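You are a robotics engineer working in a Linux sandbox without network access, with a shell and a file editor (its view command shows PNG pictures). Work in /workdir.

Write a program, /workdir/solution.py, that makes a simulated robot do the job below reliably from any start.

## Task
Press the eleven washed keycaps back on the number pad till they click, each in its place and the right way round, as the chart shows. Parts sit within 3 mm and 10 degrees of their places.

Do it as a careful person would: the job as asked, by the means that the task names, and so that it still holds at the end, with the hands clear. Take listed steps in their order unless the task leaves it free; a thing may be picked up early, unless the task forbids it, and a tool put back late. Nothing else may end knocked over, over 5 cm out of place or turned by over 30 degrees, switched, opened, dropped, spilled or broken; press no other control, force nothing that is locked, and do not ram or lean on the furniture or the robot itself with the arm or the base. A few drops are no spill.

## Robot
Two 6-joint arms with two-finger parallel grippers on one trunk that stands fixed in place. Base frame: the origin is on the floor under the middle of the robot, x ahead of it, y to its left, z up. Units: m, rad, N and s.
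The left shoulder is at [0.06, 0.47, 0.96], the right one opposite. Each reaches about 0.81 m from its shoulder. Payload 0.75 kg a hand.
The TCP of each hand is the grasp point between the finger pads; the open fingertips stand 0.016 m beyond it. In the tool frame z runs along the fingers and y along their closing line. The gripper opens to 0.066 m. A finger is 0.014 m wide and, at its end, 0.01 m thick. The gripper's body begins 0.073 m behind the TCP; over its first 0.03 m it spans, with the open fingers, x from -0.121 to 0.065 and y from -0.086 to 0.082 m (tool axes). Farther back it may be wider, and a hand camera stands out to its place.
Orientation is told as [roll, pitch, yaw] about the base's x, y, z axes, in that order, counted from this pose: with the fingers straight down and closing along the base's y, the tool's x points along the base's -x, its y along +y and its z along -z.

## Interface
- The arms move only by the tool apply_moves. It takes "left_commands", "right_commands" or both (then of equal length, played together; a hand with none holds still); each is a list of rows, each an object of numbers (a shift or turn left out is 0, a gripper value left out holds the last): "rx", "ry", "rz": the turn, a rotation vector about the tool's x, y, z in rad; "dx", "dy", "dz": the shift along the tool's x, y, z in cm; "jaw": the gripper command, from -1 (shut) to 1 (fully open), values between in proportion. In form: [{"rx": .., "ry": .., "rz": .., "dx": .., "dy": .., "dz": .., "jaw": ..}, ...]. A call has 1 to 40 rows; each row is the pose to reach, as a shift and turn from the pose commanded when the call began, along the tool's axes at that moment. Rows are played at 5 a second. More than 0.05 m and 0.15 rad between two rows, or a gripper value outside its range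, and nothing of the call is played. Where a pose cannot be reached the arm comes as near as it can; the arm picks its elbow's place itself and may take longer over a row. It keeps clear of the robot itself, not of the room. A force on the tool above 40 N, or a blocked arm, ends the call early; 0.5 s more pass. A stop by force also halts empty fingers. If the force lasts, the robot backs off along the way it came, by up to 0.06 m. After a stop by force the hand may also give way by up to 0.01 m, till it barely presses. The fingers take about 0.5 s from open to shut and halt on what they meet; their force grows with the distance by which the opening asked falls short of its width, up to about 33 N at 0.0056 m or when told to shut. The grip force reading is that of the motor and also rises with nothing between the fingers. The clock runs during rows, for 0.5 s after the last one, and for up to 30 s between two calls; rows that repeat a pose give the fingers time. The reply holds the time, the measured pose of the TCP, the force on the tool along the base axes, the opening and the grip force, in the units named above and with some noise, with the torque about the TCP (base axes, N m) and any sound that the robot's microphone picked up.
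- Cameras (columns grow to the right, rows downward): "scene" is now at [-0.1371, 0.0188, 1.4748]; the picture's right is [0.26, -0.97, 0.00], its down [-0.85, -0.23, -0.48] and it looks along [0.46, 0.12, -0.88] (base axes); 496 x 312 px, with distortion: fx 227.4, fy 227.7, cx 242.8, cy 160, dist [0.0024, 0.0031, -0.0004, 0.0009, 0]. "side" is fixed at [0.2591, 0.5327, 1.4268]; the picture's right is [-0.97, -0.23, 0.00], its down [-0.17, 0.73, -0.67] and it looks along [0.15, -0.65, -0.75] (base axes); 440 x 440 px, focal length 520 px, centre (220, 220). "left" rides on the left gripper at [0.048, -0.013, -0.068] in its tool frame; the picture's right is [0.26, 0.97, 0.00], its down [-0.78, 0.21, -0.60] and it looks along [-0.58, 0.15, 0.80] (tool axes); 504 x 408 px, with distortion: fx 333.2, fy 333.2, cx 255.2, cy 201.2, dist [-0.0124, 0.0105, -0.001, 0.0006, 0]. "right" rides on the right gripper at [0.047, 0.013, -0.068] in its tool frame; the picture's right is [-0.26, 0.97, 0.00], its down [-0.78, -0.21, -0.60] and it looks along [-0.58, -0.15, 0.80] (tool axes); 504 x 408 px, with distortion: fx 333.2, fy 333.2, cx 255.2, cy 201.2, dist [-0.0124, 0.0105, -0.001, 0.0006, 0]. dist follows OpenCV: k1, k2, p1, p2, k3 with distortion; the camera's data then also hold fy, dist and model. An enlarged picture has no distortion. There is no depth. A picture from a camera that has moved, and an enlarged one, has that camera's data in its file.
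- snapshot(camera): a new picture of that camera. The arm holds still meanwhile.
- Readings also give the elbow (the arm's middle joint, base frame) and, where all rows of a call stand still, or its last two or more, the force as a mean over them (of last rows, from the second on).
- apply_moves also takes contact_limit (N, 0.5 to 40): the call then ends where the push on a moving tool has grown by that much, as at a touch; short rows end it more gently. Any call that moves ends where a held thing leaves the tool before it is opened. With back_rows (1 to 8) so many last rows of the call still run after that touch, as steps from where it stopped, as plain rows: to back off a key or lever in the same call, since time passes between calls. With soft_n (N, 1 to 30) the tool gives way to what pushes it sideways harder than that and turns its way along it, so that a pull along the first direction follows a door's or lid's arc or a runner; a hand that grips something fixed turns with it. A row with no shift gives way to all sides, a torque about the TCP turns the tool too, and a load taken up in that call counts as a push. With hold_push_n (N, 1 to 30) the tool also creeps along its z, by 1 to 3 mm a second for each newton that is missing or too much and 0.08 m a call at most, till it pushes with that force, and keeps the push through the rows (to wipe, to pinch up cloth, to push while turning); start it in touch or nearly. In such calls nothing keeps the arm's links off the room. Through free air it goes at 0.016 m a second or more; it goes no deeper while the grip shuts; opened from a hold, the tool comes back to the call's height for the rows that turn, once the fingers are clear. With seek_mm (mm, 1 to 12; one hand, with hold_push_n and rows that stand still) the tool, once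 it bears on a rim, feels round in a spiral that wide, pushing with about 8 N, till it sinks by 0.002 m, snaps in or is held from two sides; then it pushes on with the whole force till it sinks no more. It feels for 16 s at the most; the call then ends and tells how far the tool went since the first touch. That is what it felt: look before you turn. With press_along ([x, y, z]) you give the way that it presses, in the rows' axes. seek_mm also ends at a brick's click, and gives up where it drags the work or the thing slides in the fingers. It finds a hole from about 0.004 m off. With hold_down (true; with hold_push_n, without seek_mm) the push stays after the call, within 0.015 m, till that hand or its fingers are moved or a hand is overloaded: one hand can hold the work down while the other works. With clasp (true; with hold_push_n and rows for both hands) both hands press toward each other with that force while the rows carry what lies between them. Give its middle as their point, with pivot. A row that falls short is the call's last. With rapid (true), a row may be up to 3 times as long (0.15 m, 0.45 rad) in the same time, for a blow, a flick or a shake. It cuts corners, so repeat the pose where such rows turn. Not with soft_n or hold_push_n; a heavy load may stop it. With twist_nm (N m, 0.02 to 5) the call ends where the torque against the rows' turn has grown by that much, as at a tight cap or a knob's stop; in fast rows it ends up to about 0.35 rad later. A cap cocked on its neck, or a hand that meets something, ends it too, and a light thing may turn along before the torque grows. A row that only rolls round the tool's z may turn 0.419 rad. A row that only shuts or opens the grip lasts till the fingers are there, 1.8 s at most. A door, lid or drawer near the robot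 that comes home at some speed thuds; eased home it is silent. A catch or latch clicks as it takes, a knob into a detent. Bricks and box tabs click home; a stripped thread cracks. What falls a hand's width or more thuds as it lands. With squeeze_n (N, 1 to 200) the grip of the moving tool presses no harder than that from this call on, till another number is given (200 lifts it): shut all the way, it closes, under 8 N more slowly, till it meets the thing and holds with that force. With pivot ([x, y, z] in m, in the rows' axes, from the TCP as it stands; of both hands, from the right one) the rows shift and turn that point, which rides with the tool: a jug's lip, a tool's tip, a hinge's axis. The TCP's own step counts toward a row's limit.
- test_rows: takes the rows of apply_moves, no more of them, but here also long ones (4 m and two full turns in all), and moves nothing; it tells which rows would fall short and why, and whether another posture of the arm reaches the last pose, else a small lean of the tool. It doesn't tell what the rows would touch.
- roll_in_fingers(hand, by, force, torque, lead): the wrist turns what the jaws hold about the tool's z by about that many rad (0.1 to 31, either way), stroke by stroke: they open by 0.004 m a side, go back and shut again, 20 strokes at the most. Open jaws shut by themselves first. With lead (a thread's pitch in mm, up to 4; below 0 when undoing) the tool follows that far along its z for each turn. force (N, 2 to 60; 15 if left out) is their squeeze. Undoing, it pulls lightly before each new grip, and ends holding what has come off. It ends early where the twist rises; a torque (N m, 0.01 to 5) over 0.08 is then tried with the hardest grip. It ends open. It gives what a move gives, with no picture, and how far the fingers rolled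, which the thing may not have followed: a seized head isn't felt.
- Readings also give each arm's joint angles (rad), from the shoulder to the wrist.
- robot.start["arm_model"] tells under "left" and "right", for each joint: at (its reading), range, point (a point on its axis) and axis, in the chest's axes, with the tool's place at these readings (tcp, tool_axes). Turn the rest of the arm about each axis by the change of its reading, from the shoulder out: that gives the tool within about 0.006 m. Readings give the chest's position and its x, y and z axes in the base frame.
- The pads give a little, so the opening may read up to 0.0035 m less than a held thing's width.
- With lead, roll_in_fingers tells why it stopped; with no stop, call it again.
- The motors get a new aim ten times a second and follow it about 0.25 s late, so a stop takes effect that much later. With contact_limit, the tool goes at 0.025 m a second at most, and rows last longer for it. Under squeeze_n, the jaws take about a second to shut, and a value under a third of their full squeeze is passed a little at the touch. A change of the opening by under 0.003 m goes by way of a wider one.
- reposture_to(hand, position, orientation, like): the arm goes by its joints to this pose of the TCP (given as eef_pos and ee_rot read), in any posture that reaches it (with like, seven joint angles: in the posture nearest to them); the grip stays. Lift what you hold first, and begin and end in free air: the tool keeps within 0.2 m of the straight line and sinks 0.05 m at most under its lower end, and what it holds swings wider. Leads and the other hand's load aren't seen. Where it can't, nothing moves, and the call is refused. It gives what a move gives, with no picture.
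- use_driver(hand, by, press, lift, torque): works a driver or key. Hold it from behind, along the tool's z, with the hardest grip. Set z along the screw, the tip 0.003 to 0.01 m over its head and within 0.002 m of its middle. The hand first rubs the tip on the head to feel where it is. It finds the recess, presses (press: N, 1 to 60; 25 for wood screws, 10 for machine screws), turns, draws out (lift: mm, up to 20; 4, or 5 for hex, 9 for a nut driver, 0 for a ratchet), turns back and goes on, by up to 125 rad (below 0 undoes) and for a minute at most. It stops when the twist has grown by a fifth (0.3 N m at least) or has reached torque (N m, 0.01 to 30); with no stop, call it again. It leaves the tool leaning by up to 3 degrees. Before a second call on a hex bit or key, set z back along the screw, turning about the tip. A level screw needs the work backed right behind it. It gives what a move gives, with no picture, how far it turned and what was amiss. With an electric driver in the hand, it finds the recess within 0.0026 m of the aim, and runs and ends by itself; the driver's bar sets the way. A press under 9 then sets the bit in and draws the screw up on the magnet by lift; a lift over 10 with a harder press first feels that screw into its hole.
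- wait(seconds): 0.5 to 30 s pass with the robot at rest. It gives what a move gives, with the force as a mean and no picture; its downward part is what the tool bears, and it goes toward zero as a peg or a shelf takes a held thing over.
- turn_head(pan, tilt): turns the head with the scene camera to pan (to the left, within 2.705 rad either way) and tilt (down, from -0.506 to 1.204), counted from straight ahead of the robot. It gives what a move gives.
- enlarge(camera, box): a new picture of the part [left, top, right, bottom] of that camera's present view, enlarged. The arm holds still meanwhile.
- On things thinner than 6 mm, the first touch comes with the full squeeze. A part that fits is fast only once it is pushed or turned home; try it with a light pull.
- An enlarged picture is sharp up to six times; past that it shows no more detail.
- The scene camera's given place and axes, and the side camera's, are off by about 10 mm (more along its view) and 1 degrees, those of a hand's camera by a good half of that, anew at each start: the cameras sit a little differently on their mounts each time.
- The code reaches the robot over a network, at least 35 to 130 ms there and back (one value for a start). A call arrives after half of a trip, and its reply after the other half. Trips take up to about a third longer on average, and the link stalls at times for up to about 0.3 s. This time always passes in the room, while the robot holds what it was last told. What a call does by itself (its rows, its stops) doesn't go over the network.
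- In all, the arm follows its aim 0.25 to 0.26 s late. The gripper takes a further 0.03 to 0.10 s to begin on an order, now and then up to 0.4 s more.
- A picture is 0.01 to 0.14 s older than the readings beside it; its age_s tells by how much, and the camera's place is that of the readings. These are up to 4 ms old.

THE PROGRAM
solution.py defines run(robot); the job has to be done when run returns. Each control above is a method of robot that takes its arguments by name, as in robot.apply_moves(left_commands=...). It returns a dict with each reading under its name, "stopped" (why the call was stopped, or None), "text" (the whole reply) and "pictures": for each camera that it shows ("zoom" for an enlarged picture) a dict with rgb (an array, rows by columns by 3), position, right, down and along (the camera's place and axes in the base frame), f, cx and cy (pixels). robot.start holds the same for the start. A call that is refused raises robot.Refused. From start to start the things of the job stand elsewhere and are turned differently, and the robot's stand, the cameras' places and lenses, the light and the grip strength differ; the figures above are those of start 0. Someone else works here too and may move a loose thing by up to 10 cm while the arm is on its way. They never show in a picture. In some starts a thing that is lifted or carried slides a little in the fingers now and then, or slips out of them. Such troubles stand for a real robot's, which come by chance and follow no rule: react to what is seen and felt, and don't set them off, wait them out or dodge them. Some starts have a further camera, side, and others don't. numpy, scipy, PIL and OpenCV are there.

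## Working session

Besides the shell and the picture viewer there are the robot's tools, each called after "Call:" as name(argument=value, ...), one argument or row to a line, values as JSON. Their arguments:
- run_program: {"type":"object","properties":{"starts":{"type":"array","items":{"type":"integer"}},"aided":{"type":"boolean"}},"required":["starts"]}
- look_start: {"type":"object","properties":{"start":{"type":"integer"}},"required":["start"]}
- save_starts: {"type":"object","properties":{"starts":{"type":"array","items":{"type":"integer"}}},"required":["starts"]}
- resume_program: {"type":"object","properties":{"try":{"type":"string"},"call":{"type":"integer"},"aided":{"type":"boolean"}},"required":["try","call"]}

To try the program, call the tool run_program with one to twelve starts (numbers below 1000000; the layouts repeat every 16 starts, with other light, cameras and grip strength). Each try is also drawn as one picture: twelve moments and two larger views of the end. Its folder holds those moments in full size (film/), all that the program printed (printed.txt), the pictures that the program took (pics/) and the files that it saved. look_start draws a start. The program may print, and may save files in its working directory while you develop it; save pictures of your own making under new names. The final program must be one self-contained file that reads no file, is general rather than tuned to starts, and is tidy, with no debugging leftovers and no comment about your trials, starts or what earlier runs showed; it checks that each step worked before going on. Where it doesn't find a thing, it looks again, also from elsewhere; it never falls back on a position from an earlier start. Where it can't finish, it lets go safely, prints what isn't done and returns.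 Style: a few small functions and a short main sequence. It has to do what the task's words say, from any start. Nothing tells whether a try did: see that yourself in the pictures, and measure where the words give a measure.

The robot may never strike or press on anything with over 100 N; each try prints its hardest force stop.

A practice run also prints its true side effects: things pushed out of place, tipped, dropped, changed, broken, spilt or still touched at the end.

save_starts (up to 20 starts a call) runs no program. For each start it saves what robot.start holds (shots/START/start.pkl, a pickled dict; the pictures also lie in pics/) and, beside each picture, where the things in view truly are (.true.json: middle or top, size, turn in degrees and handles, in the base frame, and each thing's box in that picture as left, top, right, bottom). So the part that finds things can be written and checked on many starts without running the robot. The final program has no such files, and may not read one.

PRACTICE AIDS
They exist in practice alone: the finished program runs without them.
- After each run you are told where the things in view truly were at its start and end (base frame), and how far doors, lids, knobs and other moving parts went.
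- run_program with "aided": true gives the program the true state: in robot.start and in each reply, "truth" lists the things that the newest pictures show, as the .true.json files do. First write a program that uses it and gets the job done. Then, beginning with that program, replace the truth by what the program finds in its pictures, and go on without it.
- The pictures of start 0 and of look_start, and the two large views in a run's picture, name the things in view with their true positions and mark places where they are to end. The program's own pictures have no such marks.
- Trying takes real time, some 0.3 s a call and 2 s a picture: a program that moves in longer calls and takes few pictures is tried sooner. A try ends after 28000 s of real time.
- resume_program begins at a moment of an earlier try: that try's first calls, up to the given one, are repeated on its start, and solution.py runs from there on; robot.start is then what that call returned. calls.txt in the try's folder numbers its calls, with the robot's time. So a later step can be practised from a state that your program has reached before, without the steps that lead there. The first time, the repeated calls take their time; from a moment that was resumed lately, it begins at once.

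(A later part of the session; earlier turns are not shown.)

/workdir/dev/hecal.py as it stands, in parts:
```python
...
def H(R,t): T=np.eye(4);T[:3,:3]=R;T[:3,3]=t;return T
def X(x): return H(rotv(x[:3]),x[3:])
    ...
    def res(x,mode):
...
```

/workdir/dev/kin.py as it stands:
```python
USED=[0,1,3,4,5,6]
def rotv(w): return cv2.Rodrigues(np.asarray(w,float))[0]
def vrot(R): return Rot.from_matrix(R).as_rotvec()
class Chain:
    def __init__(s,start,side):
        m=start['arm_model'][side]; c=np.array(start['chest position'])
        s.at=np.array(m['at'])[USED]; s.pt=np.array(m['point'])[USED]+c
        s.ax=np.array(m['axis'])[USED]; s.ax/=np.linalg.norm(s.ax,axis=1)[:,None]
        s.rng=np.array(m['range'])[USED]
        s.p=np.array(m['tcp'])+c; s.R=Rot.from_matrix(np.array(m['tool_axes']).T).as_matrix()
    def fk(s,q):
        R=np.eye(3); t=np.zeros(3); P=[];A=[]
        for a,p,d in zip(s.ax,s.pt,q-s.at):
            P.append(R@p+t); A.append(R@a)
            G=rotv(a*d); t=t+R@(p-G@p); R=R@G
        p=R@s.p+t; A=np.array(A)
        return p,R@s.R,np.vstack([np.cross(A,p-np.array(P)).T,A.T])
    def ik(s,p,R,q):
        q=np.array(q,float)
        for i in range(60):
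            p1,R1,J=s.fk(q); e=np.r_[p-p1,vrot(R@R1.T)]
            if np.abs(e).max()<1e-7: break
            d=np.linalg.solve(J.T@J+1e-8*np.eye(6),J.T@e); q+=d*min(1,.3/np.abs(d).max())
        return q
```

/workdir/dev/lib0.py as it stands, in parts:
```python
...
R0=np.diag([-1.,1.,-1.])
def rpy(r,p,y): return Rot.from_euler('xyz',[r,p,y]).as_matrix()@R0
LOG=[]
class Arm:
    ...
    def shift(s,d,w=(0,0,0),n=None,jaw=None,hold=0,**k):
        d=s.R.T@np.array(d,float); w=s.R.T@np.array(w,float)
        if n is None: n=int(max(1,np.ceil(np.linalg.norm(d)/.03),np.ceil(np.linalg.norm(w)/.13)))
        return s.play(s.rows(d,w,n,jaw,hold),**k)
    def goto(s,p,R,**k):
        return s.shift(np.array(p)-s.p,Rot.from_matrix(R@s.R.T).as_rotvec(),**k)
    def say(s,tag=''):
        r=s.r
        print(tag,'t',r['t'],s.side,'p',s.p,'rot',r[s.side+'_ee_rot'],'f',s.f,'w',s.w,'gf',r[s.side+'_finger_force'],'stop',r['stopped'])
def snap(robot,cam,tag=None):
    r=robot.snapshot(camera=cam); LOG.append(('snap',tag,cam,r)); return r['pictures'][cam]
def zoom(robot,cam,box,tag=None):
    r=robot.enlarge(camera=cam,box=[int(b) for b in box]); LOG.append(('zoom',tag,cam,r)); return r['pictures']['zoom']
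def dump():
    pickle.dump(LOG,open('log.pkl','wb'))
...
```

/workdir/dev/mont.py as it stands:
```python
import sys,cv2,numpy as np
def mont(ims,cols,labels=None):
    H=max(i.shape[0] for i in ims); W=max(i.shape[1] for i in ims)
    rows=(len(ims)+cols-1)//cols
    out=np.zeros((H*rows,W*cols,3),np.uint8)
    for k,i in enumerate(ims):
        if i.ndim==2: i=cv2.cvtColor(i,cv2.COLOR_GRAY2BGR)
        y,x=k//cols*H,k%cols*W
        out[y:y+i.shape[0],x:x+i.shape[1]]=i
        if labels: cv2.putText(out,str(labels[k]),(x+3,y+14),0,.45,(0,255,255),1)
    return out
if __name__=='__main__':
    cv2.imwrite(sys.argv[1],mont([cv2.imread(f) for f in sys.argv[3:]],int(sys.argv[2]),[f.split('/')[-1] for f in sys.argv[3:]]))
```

```bash
cd /workdir; cat >> dev/hecal.py <<'E'
    if s==4:
        s_=least_squares(lambda x:np.r_[(res(x,1)*[1,1,1,2,2,2]).ravel(),x*np.r_[100,500,500,[30]*3,[60]*3,[10]*18]],np.zeros(27)); r=res(s_.x,1)
        for i,v in enumerate(G): print(r[i].round(1),'dq',((v['q']-G[i-1]['q'])*1e3).round(0),'tau',v['tau'].round(2),'q',v['q'].round(2),v['c']['age_s'])
        for per in (1,):
          def res2(x):
            out=[]; P=P0@X(np.r_[0,0,x[0],x[1],x[2],0])
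            for i,v in enumerate(G):
                dq=x[9:15]+x[15:21]*np.sign(v['q']-G[i-1]['q'])
                p,R,_=C.fk(v['q']+dq); E=H(R,p)@M@X(x[3:9])@v['obs']
                if i: out.append(np.r_[(E[:3,3]-P[:3,3])*1e3,np.degrees(vrot(E[:3,:3]@P[:3,:3].T))])
            return np.array(out)
          s_=least_squares(lambda x:np.r_[(res2(x)*[1,1,1,2,2,2]).ravel(),x*np.r_[100,500,500,[30]*3,[60]*3,[10]*18]],np.zeros(27)); print('BACKLASH',res2(s_.x).std(0).round(2),np.degrees(s_.x[9:21]).round(2))
E
python3 dev/hecal.py | tail -51
```

```text
  mode 3 sd [0.14 0.1  0.26 0.21 0.21 0.06] mount [ 0.1 -0.3 -0.1] [-9.4  4.7 -0.2] dq [-0.4  0.3 -0.5  0.6  1.1 -0.3] [ 0.    0.02  0.    0.   -0.02  0.05] [-0.1 -0.1 -0.1 -0.1 -0.3 -0. ]
008_start4 right 18 M [ 0.0469  0.0128 -0.0675] [-0.4471 -0.5836  1.7574]
 raw mean [ 5.71 -4.06 -1.28 -2.14 -2.64 -0.81] sd [5.68 3.56 2.12 0.52 0.34 0.49]
  mode 0 sd [1.75 1.78 2.18 0.84 0.66 0.51] mount [ 0.1  1.6 -0.7] [ 1.9 -0.  -1.8] dq [0. 0. 0. 0. 0. 0.]  
  mode 1 sd [1.03 1.47 0.89 0.24 0.19 0.14] mount [-0.4  0.3 -0.1] [ 5.5 -4.3  0.8] dq [-1.3 -0.5  0.3  3.5  0.1 -1.8]  
  mode 2 sd [0.96 1.41 0.9  0.26 0.21 0.15] mount [-0.4  0.3 -0.1] [ 5.4 -4.6  1.1] dq [-1.3 -0.4  0.1  3.5  0.3 -1.9] [-0.01  0.01 -0.    0.06 -0.09 -0.  ] 
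  mode 3 sd [0.89 1.23 0.88 0.23 0.24 0.18] mount [-0.3  0.3 -0.1] [ 5.5  0.8 -7.2] dq [-1.3  0.7 -0.2  3.5 -0.5 -1.9] [-0.02 -0.    0.02  0.1  -0.12 -0.  ] [-2.5 -0.4  0.  -0.5  1.1  0. ]
[-0.8 -1.2 -2.8 -0.5  0.2  0.1] dq [  84.  120. -316.  -84.  186. 4035.] tau [-0.06 -0.18  0.43 -0.04  0.98 -0.05] q [ 1.01  1.19  0.23 -0.02  1.74  2.35] 0.106
[ 1.1  1.6  1.8  0.6 -0.5  0.2] dq [  0.  30. -45.  -4.  32.   1.] tau [-0.66 -0.06  0.37 -0.22  0.79 -0.07] q [ 1.01  1.22  0.19 -0.03  1.77  2.35] 0.1
[-3.8 -5.3 -0.8  0.1  0.2 -0.4] dq [   2. -149.  302.    5. -150.  -34.] tau [-0.85  0.34  0.37 -0.32  0.26  0.01] q [ 1.01  1.08  0.49 -0.02  1.62  2.31] 0.103
[ 0.4  0.7 -0.4  0.  -0.2  0.2] dq [   9.  133. -251.   -4.  120.  -44.] tau [ 0.17  1.06  0.09  0.11 -0.82  0.05] q [ 1.02  1.21  0.24 -0.02  1.74  2.27] 0.096
[0.2 0.8 0.4 0.2 0.5 0.1] dq [  69. -103.   20.  -35.   18. -799.] tau [ 0.39 -0.28  0.24  0.16  0.69  0.06] q [ 1.09  1.11  0.26 -0.06  1.76  1.47] 0.096
[ 0.1  1.6 -0.5 -0.2  0.  -0.1] dq [ -82.  -31.  279.   90. -234.  -75.] tau [ 0.03 -1.17 -0.83  0.   -0.31  0.07] q [1.01 1.07 0.54 0.03 1.52 1.4 ] 0.12
[-0.   1.3  0.6  0.1 -0.   0.1] dq [ -11.   24.  -24.   14.   51. -500.] tau [-0.09  0.62  1.41 -0.1   1.47  0.05] q [0.99 1.1  0.51 0.04 1.57 0.9 ] 0.097
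[-0.1  0.9  0.4  0.1 -0.2  0. ] dq [ 11. -56. 116. -37. -71.   1.] tau [-0.01 -1.23 -2.97  0.04 -2.84 -0.04] q [1.   1.04 0.63 0.01 1.5  0.9 ] 0.122
[-0.1  0.8  0.5  0.  -0.1  0. ] dq [   1.  -68.    5.   12.   74. -472.] tau [-0.47 -0.33 -1.43 -0.1  -1.56  0.08] q [1.01 0.97 0.63 0.02 1.58 0.42] 0.112
[-0.1  0.2  0.1 -0.3  0.1 -0.1] dq [  42. -232.  482.  -80. -419.   28.] tau [-0.19  0.4  -1.86 -0.13 -1.74 -0.05] q [ 1.05  0.74  1.12 -0.06  1.16  0.45] 0.1
[-0.1  0.1 -0.4 -0.2 -0.1 -0.2] dq [ -60.  -50.  185.   94. -246. -581.] tau [ 0.66 -0.36 -2.4   0.23 -1.6   0.02] q [ 0.99  0.69  1.3   0.03  0.91 -0.13] 0.11
[-0.1 -0.2  0.3  0.1 -0.1 -0. ] dq [  -1.  106. -385.  -29.  487.   16.] tau [-0.02  1.08  2.79 -0.02  2.17 -0.08] q [ 0.99  0.8   0.92  0.    1.4  -0.11] 0.125
[ 0.3 -0.1 -0.1 -0.   0.1 -0.1] dq [ -12.   78.  -55.   12.  -11. -512.] tau [0.3  2.01 3.19 0.07 2.17 0.03] q [ 0.97  0.88  0.86  0.02  1.39 -0.62] 0.128
[ 0.4 -0.1  0.6  0.3 -0.1 -0.1] dq [  13.  109. -347.  -65.  334.    7.] tau [-0.72  0.54  1.71 -0.23  1.95  0.01] q [ 0.99  0.99  0.51 -0.05  1.72 -0.62] 0.109
[ 0.5 -0.4  0.4 -0.1  0.1  0. ] dq [ -32.  -57.  227.   53. -228. -528.] tau [ 0.39 -0.96 -2.85  0.14 -2.61  0.06] q [ 0.96  0.93  0.74  0.    1.49 -1.15] 0.118
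[ 0.6 -0.2  0.3  0.   0.1 -0. ] dq [ -0.   1.  -4.   5. -27.  -3.] tau [ 0.34  0.01 -0.32  0.09 -0.36  0.09] q [ 0.96  0.93  0.74  0.01  1.47 -1.15] 0.107
[ 0.3 -0.3 -0.5 -0.3  0.1  0.1] dq [-125.  225. -486.  195.  293. -581.] tau [0.43 0.2  0.62 0.08 0.95 0.06] q [ 0.83  1.16  0.25  0.2   1.76 -1.73] 0.106
[ 1.3 -0.   0.  -0.1  0.1 -0. ] dq [  93.  -81.  296. -141. -209.   42.] tau [-0.02 -1.03 -2.69  0.07 -2.83 -0.11] q [ 0.92  1.07  0.55  0.06  1.55 -1.69] 0.097
BACKLASH [0.99 1.39 0.56 0.17 0.2  0.15] [-1.26 -0.33  0.59  3.48 -0.28 -1.87 -0.01 -0.   -0.03 -0.01  0.12  0.01]
008_start4 left 18 M [ 0.0475 -0.0106 -0.068 ] [-0.5421 -0.419   1.2624]
 raw mean [ 0.86 -9.58 -1.31 -1.13 -1.95  0.2 ] sd [4.78 3.8  1.66 0.41 0.24 0.19]
  mode 0 sd [1.03 1.15 1.31 0.68 0.45 0.18] mount [ 0.6 -0.5  1. ] [ 5.4 -0.3 -3.5] dq [0. 0. 0. 0. 0. 0.]  
  mode 1 sd [0.53 0.76 0.64 0.35 0.21 0.07] mount [0.  0.  0.1] [ 4.6 -2.8 -5.3] dq [-1.   0.5 -0.9  1.   2.4 -1.3]  
  mode 2 sd [0.53 0.73 0.62 0.36 0.21 0.07] mount [0.  0.  0.1] [ 4.6 -2.9 -5.3] dq [-1.   0.6 -1.   1.   2.4 -1.3] [ 0.   -0.05  0.02  0.01 -0.02  0.02] 
  mode 3 sd [0.4  0.51 0.66 0.34 0.2  0.12] mount [ 0.  -0.   0.1] [ 4.9 -0.8 -9.7] dq [-1.   1.4 -1.7  0.9  2.3 -1.2] [-0.01 -0.06  0.02  0.02 -0.04  0.09] [-2.6 -0.1  0.1 -1.   0.4 -0.3]
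[-0.1  1.  -0.  -0.1  0.1  0.1] dq [ -160.  -259.   556.    95.  -279. -4173.] tau [0.51 0.97 2.39 0.09 1.72 0.04] q [ 0.82  0.75  1.    0.08  1.41 -1.78] 0.101
[-0.6  0.5 -0.7  0.8  0.4 -0. ] dq [ 125.   16.   55. -158. -112.  137.] tau [ 0.2  -0.73 -0.61  0.04 -0.19 -0.04] q [ 0.95  0.77  1.05 -0.08  1.3  -1.65] 0.102
[ 0.3  0.5 -0.1 -0.4 -0.  -0. ] dq [-59. -16. 107. 129. -65. 417.] tau [ 0.01 -0.52 -2.3   0.06 -1.69 -0.05] q [ 0.89  0.75  1.16  0.05  1.23 -1.23] 0.091
[ 0.1  0.4 -0.2  0.2  0.  -0. ] dq [  0. -16.  -4.  -5.  14.   5.] tau [ 0.16  1.46  0.69  0.02 -0.11 -0.03] q [ 0.89  0.73  1.16  0.04  1.25 -1.22] 0.117
[ 0.6 -0.1  0.4 -0.5 -0.  -0.2] dq [ -21. -200.  215.   35. -110.  457.] tau [ 0.45  0.21 -1.69  0.17 -1.35 -0.07] q [ 0.87  0.53  1.37  0.08  1.14 -0.77] 0.107
[ 0.5 -0.1  0.1 -0.2 -0.3 -0.1] dq [ -16.    1.   62.   50. -104.  -26.] tau [-0.17 -0.36 -1.44  0.05 -0.9   0.08] q [ 0.85  0.54  1.43  0.13  1.03 -0.79] 0.099
[ 0.6 -0.7  0.4  0.2 -0.2  0.1] dq [  63.  -99.  187.  -80. -156.  575.] tau [-0.05 -0.36 -1.85 -0.03 -1.08 -0.06] q [ 0.92  0.44  1.62  0.05  0.88 -0.22] 0.112
[ 0.  -0.1 -0.  -0.1  0.   0. ] dq [  31.  309. -514.  -53.  424.   71.] tau [-0.23  0.21  1.85 -0.05  1.5  -0.05] q [ 0.95  0.75  1.11 -0.    1.3  -0.15] 0.104
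[-0.1 -0.  -0.2  0.1  0.1  0. ] dq [  -0.  105. -129.   19.   70.  482.] tau [-0.08  0.95  2.28 -0.05  1.62 -0.05] q [0.95 0.85 0.98 0.02 1.37 0.34] 0.123
[ 0.5 -0.2 -0.4  0.2  0.  -0. ] dq [  35. -174.  359.  -71. -349.   78.] tau [-0.09 -0.31 -2.24 -0.08 -1.54 -0.03] q [ 0.98  0.68  1.34 -0.05  1.02  0.41] 0.101
[-0.5 -0.2  0.3  0.2  0.1  0.1] dq [  59.  -30. -116.  -29.  204.  553.] tau [-0.54  1.39  0.62 -0.18 -0.12 -0.04] q [ 1.04  0.65  1.22 -0.08  1.23  0.97] 0.104
[ 0.1 -0.3  0.1  0.  -0.   0.1] dq [  -6.   36.   33.  -68. -151.   28.] tau [ 0.15 -1.01 -0.82 -0.04 -0.19 -0.06] q [ 1.04  0.68  1.25 -0.15  1.08  1.  ] 0.105
[-0.2  0.  -0.4  0.2  0.   0. ] dq [ -12.  120. -191.   38.  200.  452.] tau [-0.05  1.05  2.17  0.03  1.42 -0.07] q [ 1.02  0.8   1.06 -0.11  1.28  1.45] 0.118
[-0.3 -0.1 -0.2  0.1 -0.1  0.1] dq [  79.   -2.   -7. -106.   27.  124.] tau [ 0.53  1.34  0.42  0.22 -0.32 -0.08] q [ 1.1   0.8   1.05 -0.22  1.3   1.57] 0.1
[-0.8  1.1 -0.4 -0.  -0.3  0. ] dq [ -42.  140. -413.   85.  284.  382.] tau [-0.17  1.35  2.39  0.02  2.04 -0.04] q [ 1.06  0.94  0.64 -0.13  1.59  1.95] 0.123
[ 1.  -2.5  2.3 -0.9 -0.5 -0. ] dq [  22.  204. -387.  -33.  231.    7.] tau [-0.04 -0.3   0.42  0.06  1.04 -0.  ] q [ 1.08  1.14  0.25 -0.17  1.82  1.96] 0.115
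[-0.3  0.6 -0.7 -0.2  0.3 -0. ] dq [ -89. -104.  393.   87. -263.  433.] tau [ 0.08 -0.27 -2.2  -0.08 -2.49 -0.06] q [ 1.    1.04  0.65 -0.08  1.56  2.39] 0.118
[-1.2  0.5 -0.2 -0.2  0.2 -0.1] dq [ -10.  -31. -206.   64.  136.   -3.] tau [0.32 0.97 1.83 0.09 1.95 0.06] q [ 0.98  1.01  0.44 -0.02  1.69  2.39] 0.119
BACKLASH [0.51 0.75 0.61 0.36 0.22 0.1 ] [-1.03  0.5  -1.03  1.02  2.5  -1.38 -0.03  0.01 -0.02 -0.06 -0.05 -0.04]
```

```bash
cd /workdir; cat > dev/e8.py <<'E'
def proj(c,P):
    d=np.asarray(P)-c['position']; return np.stack([c['cx']+c['f']*(d@c['right'])/(d@c['along']),c['cy']+c['f']*(d@c['down'])/(d@c['along'])],-1)
def run(robot):
    L=Arm(robot,'left'); A=Arm(robot,'right')
    for a,b,sg in ((A,L,-1),(L,A,1)):
        b.goto([.3,-sg*.35,1.05],rpy(0,0,0),jaw=1)
        a.goto([.33,sg*.13+.02,.80],rpy(0,0,-sg*1.2),jaw=1)
        for j in (1,.3,-.3,-.55,-1):
            a.shift([0,0,0],jaw=j,hold=3); a.say(); LOG.append(('state','f',a.side,a.r))
            zoom(robot,a.side,[100,60,420,320],'finger')
        a.goto([.3,sg*.2,1.05],rpy(0,0,0),jaw=1)
    L.goto([.3,.35,1.05],rpy(0,0,0))
    A.goto([.33,-.02,.86],rpy(0,0,0),jaw=-.45)
    for i in range(2): L.goto([.33,.16,.80],rotv([0,0,-np.pi/2])@rotv([0,-.8,0])@R0,jaw=1)
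    for y in (0,np.pi/2):
        A.goto([.33,-.02,.86],rpy(0,0,-y),hold=2); A.say()
        c=snap(robot,'left'); u,v=proj(c,A.p)
        zoom(robot,'left',[max(0,u-62),max(0,v-50),u+62,v+50],'other')
    dump()
E
cat dev/lib0.py dev/kin.py dev/e8.py > solution.py
```

```text
(no output)
```

Call:
run_program(
  starts=[9],
  aided=true,
)

```text
start 9: the program ran to its end; ended at 44 s after 36 calls; force stops 0; side effects: none; picture: runs/009_start9/film.png
truly, at the start (base frame, m): number pad middle [0.368, 0.03, 0.754], turned -90.0 degrees; nine keycap middle [0.306, 0.118, 0.746], turned -149.0 degrees; eight keycap middle [0.49, 0.197, 0.746], turned -55.0 degrees; seven keycap middle [0.264, 0.011, 0.746], turned 56.0 degrees; six keycap middle [0.319, -0.103, 0.746], turned -154.0 degrees; five keycap middle [0.248, 0.079, 0.746], turned 17.0 degrees; four keycap middle [0.321, -0.062, 0.746], turned -103.0 degrees; three keycap middle [0.363, 0.175, 0.746], turned 174.0 degrees; two keycap middle [0.266, -0.055, 0.746], turned 112.0 degrees; one keycap middle [0.464, 0.02, 0.746], turned -24.0 degrees; point keycap middle [0.502, 0.145, 0.746], turned -73.0 degrees; zero keycap middle [0.524, -0.103, 0.746], turned -149.0 degrees; small gold heatsink middle [0.418, 0.29, 0.747], turned -82.0 degrees; new memory stick middle [0.28, 0.38, 0.763], turned -90.0 degrees; new memory stick middle [0.32, 0.38, 0.763], turned -90.0 degrees; new clock cell middle [0.383, 0.364, 0.758], turned -90.0 degrees
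truly, at the end (base frame, m): number pad middle [0.368, 0.03, 0.754], turned -90.0 degrees; nine keycap middle [0.306, 0.118, 0.746], turned -149.0 degrees; eight keycap middle [0.49, 0.197, 0.746], turned -55.0 degrees; seven keycap middle [0.264, 0.011, 0.746], turned 56.0 degrees; six keycap middle [0.319, -0.103, 0.746], turned -154.0 degrees; five keycap middle [0.248, 0.079, 0.746], turned 17.0 degrees; four keycap middle [0.321, -0.062, 0.746], turned -103.0 degrees; three keycap middle [0.363, 0.175, 0.746], turned 174.0 degrees; two keycap middle [0.266, -0.055, 0.746], turned 112.0 degrees; one keycap middle [0.464, 0.02, 0.746], turned -24.0 degrees; point keycap middle [0.502, 0.145, 0.746], turned -73.0 degrees; zero keycap middle [0.524, -0.103, 0.746], turned -149.0 degrees; small gold heatsink middle [0.418, 0.29, 0.747], turned -82.0 degrees; new clock cell middle [0.383, 0.364, 0.758], turned -90.0 degrees; new memory stick middle [0.32, 0.38, 0.763], turned -90.0 degrees; new memory stick middle [0.28, 0.38, 0.763], turned -90.0 degrees
 t 6.3 right p [ 0.3309 -0.1053  0.8046] rot [0.0, -0.01, 1.203] f [0.1 0.4 1.6] w 0.0659 gf 0.0 stop None
 t 8.0 right p [ 0.331  -0.1053  0.8043] rot [0.0, -0.01, 1.203] f [-0.4  1.5  1.3] w 0.0427 gf 0.1 stop None
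 t 9.4 right p [ 0.3312 -0.1051  0.8042] rot [0.0, -0.01, 1.201] f [1.4 0.9 2.3] w 0.0229 gf 0.0 stop None
 t 11.1 right p [ 0.3311 -0.1054  0.8039] rot [0.0, -0.01, 1.201] f [0.2 0.9 0.9] w 0.0149 gf 0.0 stop None
 t 12.5 right p [ 0.3311 -0.1057  0.8034] rot [0.0, -0.01, 1.201] f [0.7 0.2 0.7] w 0.0 gf 25.7 stop None
 t 21.2 left p [0.3315 0.1537 0.8021] rot [0.005, 0.002, -1.2] f [-2.4  2.9  1.2] w 0.066 gf 0.0 stop None
 t 22.9 left p [0.3317 0.1532 0.8019] rot [0.005, 0.004, -1.203] f [-3.2  4.4  0.4] w 0.0431 gf 0.1 stop None
 t 24.5 left p [0.3317 0.1532 0.802 ] rot [0.005, 0.004, -1.204] f [-3.1  2.1  0.4] w 0.0227 gf 0.1 stop None
 t 26.2 left p [0.3318 0.153  0.802 ] rot [0.005, 0.004, -1.204] f [-3.   2.8  0.6] w 0.0148 gf 0.0 stop None
 t 27.8 left p [0.3319 0.1528 0.802 ] rot [0.005, 0.004, -1.204] f [-2.2  3.3  0.4] w 0.0 gf 25.7 stop None
 t 40.5 right p [ 0.3304 -0.0188  0.8599] rot [-0.003, 0.003, -0.005] f [-2.3 -5.   0.1] w 0.0177 gf 0.0 stop None
 t 44.2 right p [ 0.3318 -0.0174  0.8581] rot [0.007, 0.003, -1.56] f [3.  3.3 0.9] w 0.0177 gf 0.1 stop None
```

```bash
cd /workdir; d=$(ls -d runs/* | tail -1); python3 dev/mont.py out/m.png 5 $d/pics/*zoom.png $(ls $d/pics/*left.png | tail -2)
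```

```text
(no output)
```

View /workdir/out/m.png

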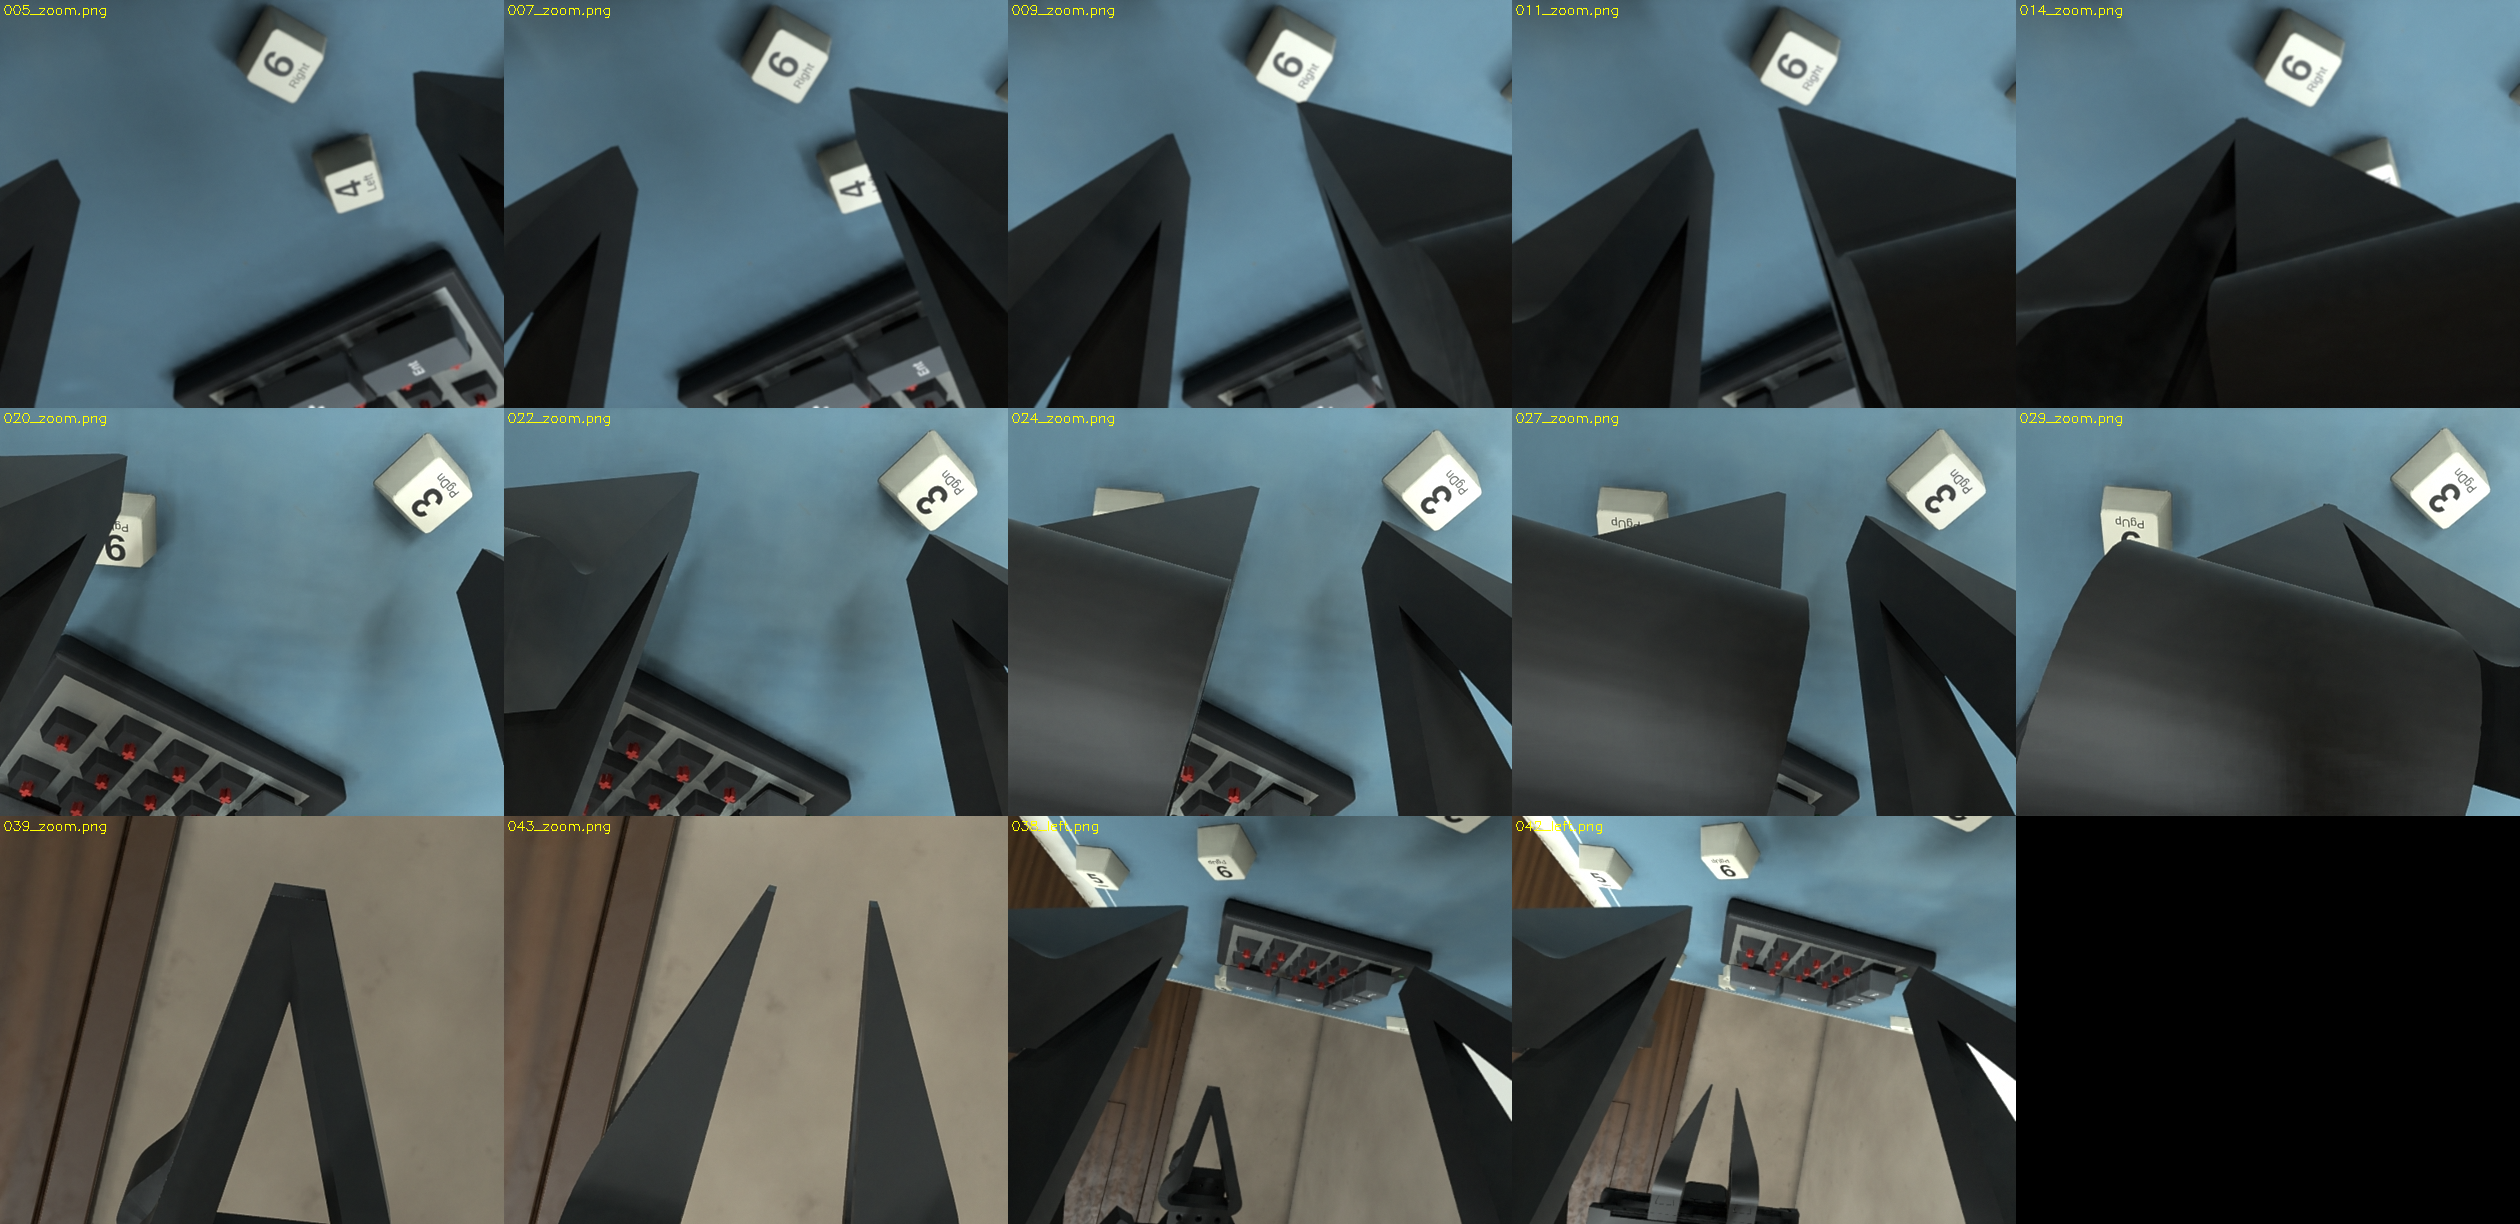

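```bash
cd /workdir; ls; ls dev out runs; cat dev/lib0.py dev/kin.py; cat dev/e8.py
```

```text
dev
out
pics
runs
shots
solution.py
start0
dev:
a3.py
a4.py
a4b.py
a4c.py
a5.py
capcal.py
e1.py
e2.py
e3.py
e4.py
e5.py
e6.py
e7.py
e8.py
hecal.py
kin.py
lib0.py
mont.py
ov.py
padcal.py
plot.py

out:
capcal.pkl
h.png
leg.pkl
m.png
m2.png
padcal.pkl
s.png
scenes.png

runs:
002_start0
003_start0
004_start0
004_start1
004_start16
005_start0
006_start0
007_start0
008_start4
008_start9
009_start9
import numpy as np, cv2, pickle, time, os
from scipy.spatial.transform import Rotation as Rot
np.set_printoptions(precision=4, suppress=True, linewidth=200)
R0=np.diag([-1.,1.,-1.])
def rpy(r,p,y): return Rot.from_euler('xyz',[r,p,y]).as_matrix()@R0
LOG=[]
class Arm:
    def __init__(s,robot,side):
        s.robot=robot; s.side=side; s.take(robot.start); s.jaw=1.
    def take(s,r):
        s.r=r; s.p=np.array(r[s.side+'_eef_pos']); s.R=rpy(*r[s.side+'_ee_rot'])
        s.f=np.array(r[s.side+'_ft_force']); s.w=r[s.side+'_width']; s.q=np.array(r[s.side+'_joint angles'])
    def rows(s,d,w,n,jaw=None,hold=0):
        rows=[]
        for i in range(1,n+1+hold):
            a=min(i/n,1)
            row=dict(zip(('dx','dy','dz','rx','ry','rz'),[float(v) for v in np.r_[d*100*a,w*a]]))
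            if jaw is not None: row['jaw']=jaw
            rows.append(row)
        return rows
    def play(s,rows,**k):
        r=s.robot.apply_moves(**{s.side+'_commands':rows},**k); s.take(r); LOG.append(('move',rows,k,r)); return r
    def shift(s,d,w=(0,0,0),n=None,jaw=None,hold=0,**k):
        d=s.R.T@np.array(d,float); w=s.R.T@np.array(w,float)
        if n is None: n=int(max(1,np.ceil(np.linalg.norm(d)/.03),np.ceil(np.linalg.norm(w)/.13)))
        return s.play(s.rows(d,w,n,jaw,hold),**k)
    def goto(s,p,R,**k):
        return s.shift(np.array(p)-s.p,Rot.from_matrix(R@s.R.T).as_rotvec(),**k)
    def say(s,tag=''):
        r=s.r
        print(tag,'t',r['t'],s.side,'p',s.p,'rot',r[s.side+'_ee_rot'],'f',s.f,'w',s.w,'gf',r[s.side+'_finger_force'],'stop',r['stopped'])
def snap(robot,cam,tag=None):
    r=robot.snapshot(camera=cam); LOG.append(('snap',tag,cam,r)); return r['pictures'][cam]
def zoom(robot,cam,box,tag=None):
    r=robot.enlarge(camera=cam,box=[int(b) for b in box]); LOG.append(('zoom',tag,cam,r)); return r['pictures']['zoom']
def dump():
    pickle.dump(LOG,open('log.pkl','wb'))
def thing(r,name):
    return [t for t in r['truth'] if t['name'].startswith(name)][0]
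USED=[0,1,3,4,5,6]
def rotv(w): return cv2.Rodrigues(np.asarray(w,float))[0]
def vrot(R): return Rot.from_matrix(R).as_rotvec()
class Chain:
    def __init__(s,start,side):
        m=start['arm_model'][side]; c=np.array(start['chest position'])
        s.at=np.array(m['at'])[USED]; s.pt=np.array(m['point'])[USED]+c
        s.ax=np.array(m['axis'])[USED]; s.ax/=np.linalg.norm(s.ax,axis=1)[:,None]
        s.rng=np.array(m['range'])[USED]
        s.p=np.array(m['tcp'])+c; s.R=Rot.from_matrix(np.array(m['tool_axes']).T).as_matrix()
    def fk(s,q):
        R=np.eye(3); t=np.zeros(3); P=[];A=[]
        for a,p,d in zip(s.ax,s.pt,q-s.at):
            P.append(R@p+t); A.append(R@a)
            G=rotv(a*d); t=t+R@(p-G@p); R=R@G
        p=R@s.p+t; A=np.array(A)
        return p,R@s.R,np.vstack([np.cross(A,p-np.array(P)).T,A.T])
    def ik(s,p,R,q):
        q=np.array(q,float)
        for i in range(60):
            p1,R1,J=s.fk(q); e=np.r_[p-p1,vrot(R@R1.T)]
            if np.abs(e).max()<1e-7: break
            d=np.linalg.solve(J.T@J+1e-8*np.eye(6),J.T@e); q+=d*min(1,.3/np.abs(d).max())
        return q
def proj(c,P):
    d=np.asarray(P)-c['position']; return np.stack([c['cx']+c['f']*(d@c['right'])/(d@c['along']),c['cy']+c['f']*(d@c['down'])/(d@c['along'])],-1)
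def run(robot):
    L=Arm(robot,'left'); A=Arm(robot,'right')
    for a,b,sg in ((A,L,-1),(L,A,1)):
        b.goto([.3,-sg*.35,1.05],rpy(0,0,0),jaw=1)
        a.goto([.33,sg*.13+.02,.80],rpy(0,0,-sg*1.2),jaw=1)
        for j in (1,.3,-.3,-.55,-1):
            a.shift([0,0,0],jaw=j,hold=3); a.say(); LOG.append(('state','f',a.side,a.r))
            zoom(robot,a.side,[100,60,420,320],'finger')
        a.goto([.3,sg*.2,1.05],rpy(0,0,0),jaw=1)
    L.goto([.3,.35,1.05],rpy(0,0,0))
    A.goto([.33,-.02,.86],rpy(0,0,0),jaw=-.45)
    for i in range(2): L.goto([.33,.16,.80],rotv([0,0,-np.pi/2])@rotv([0,-.8,0])@R0,jaw=1)
    for y in (0,np.pi/2):
        A.goto([.33,-.02,.86],rpy(0,0,-y),hold=2); A.say()
        c=snap(robot,'left'); u,v=proj(c,A.p)
        zoom(robot,'left',[max(0,u-62),max(0,v-50),u+62,v+50],'other')
    dump()
```

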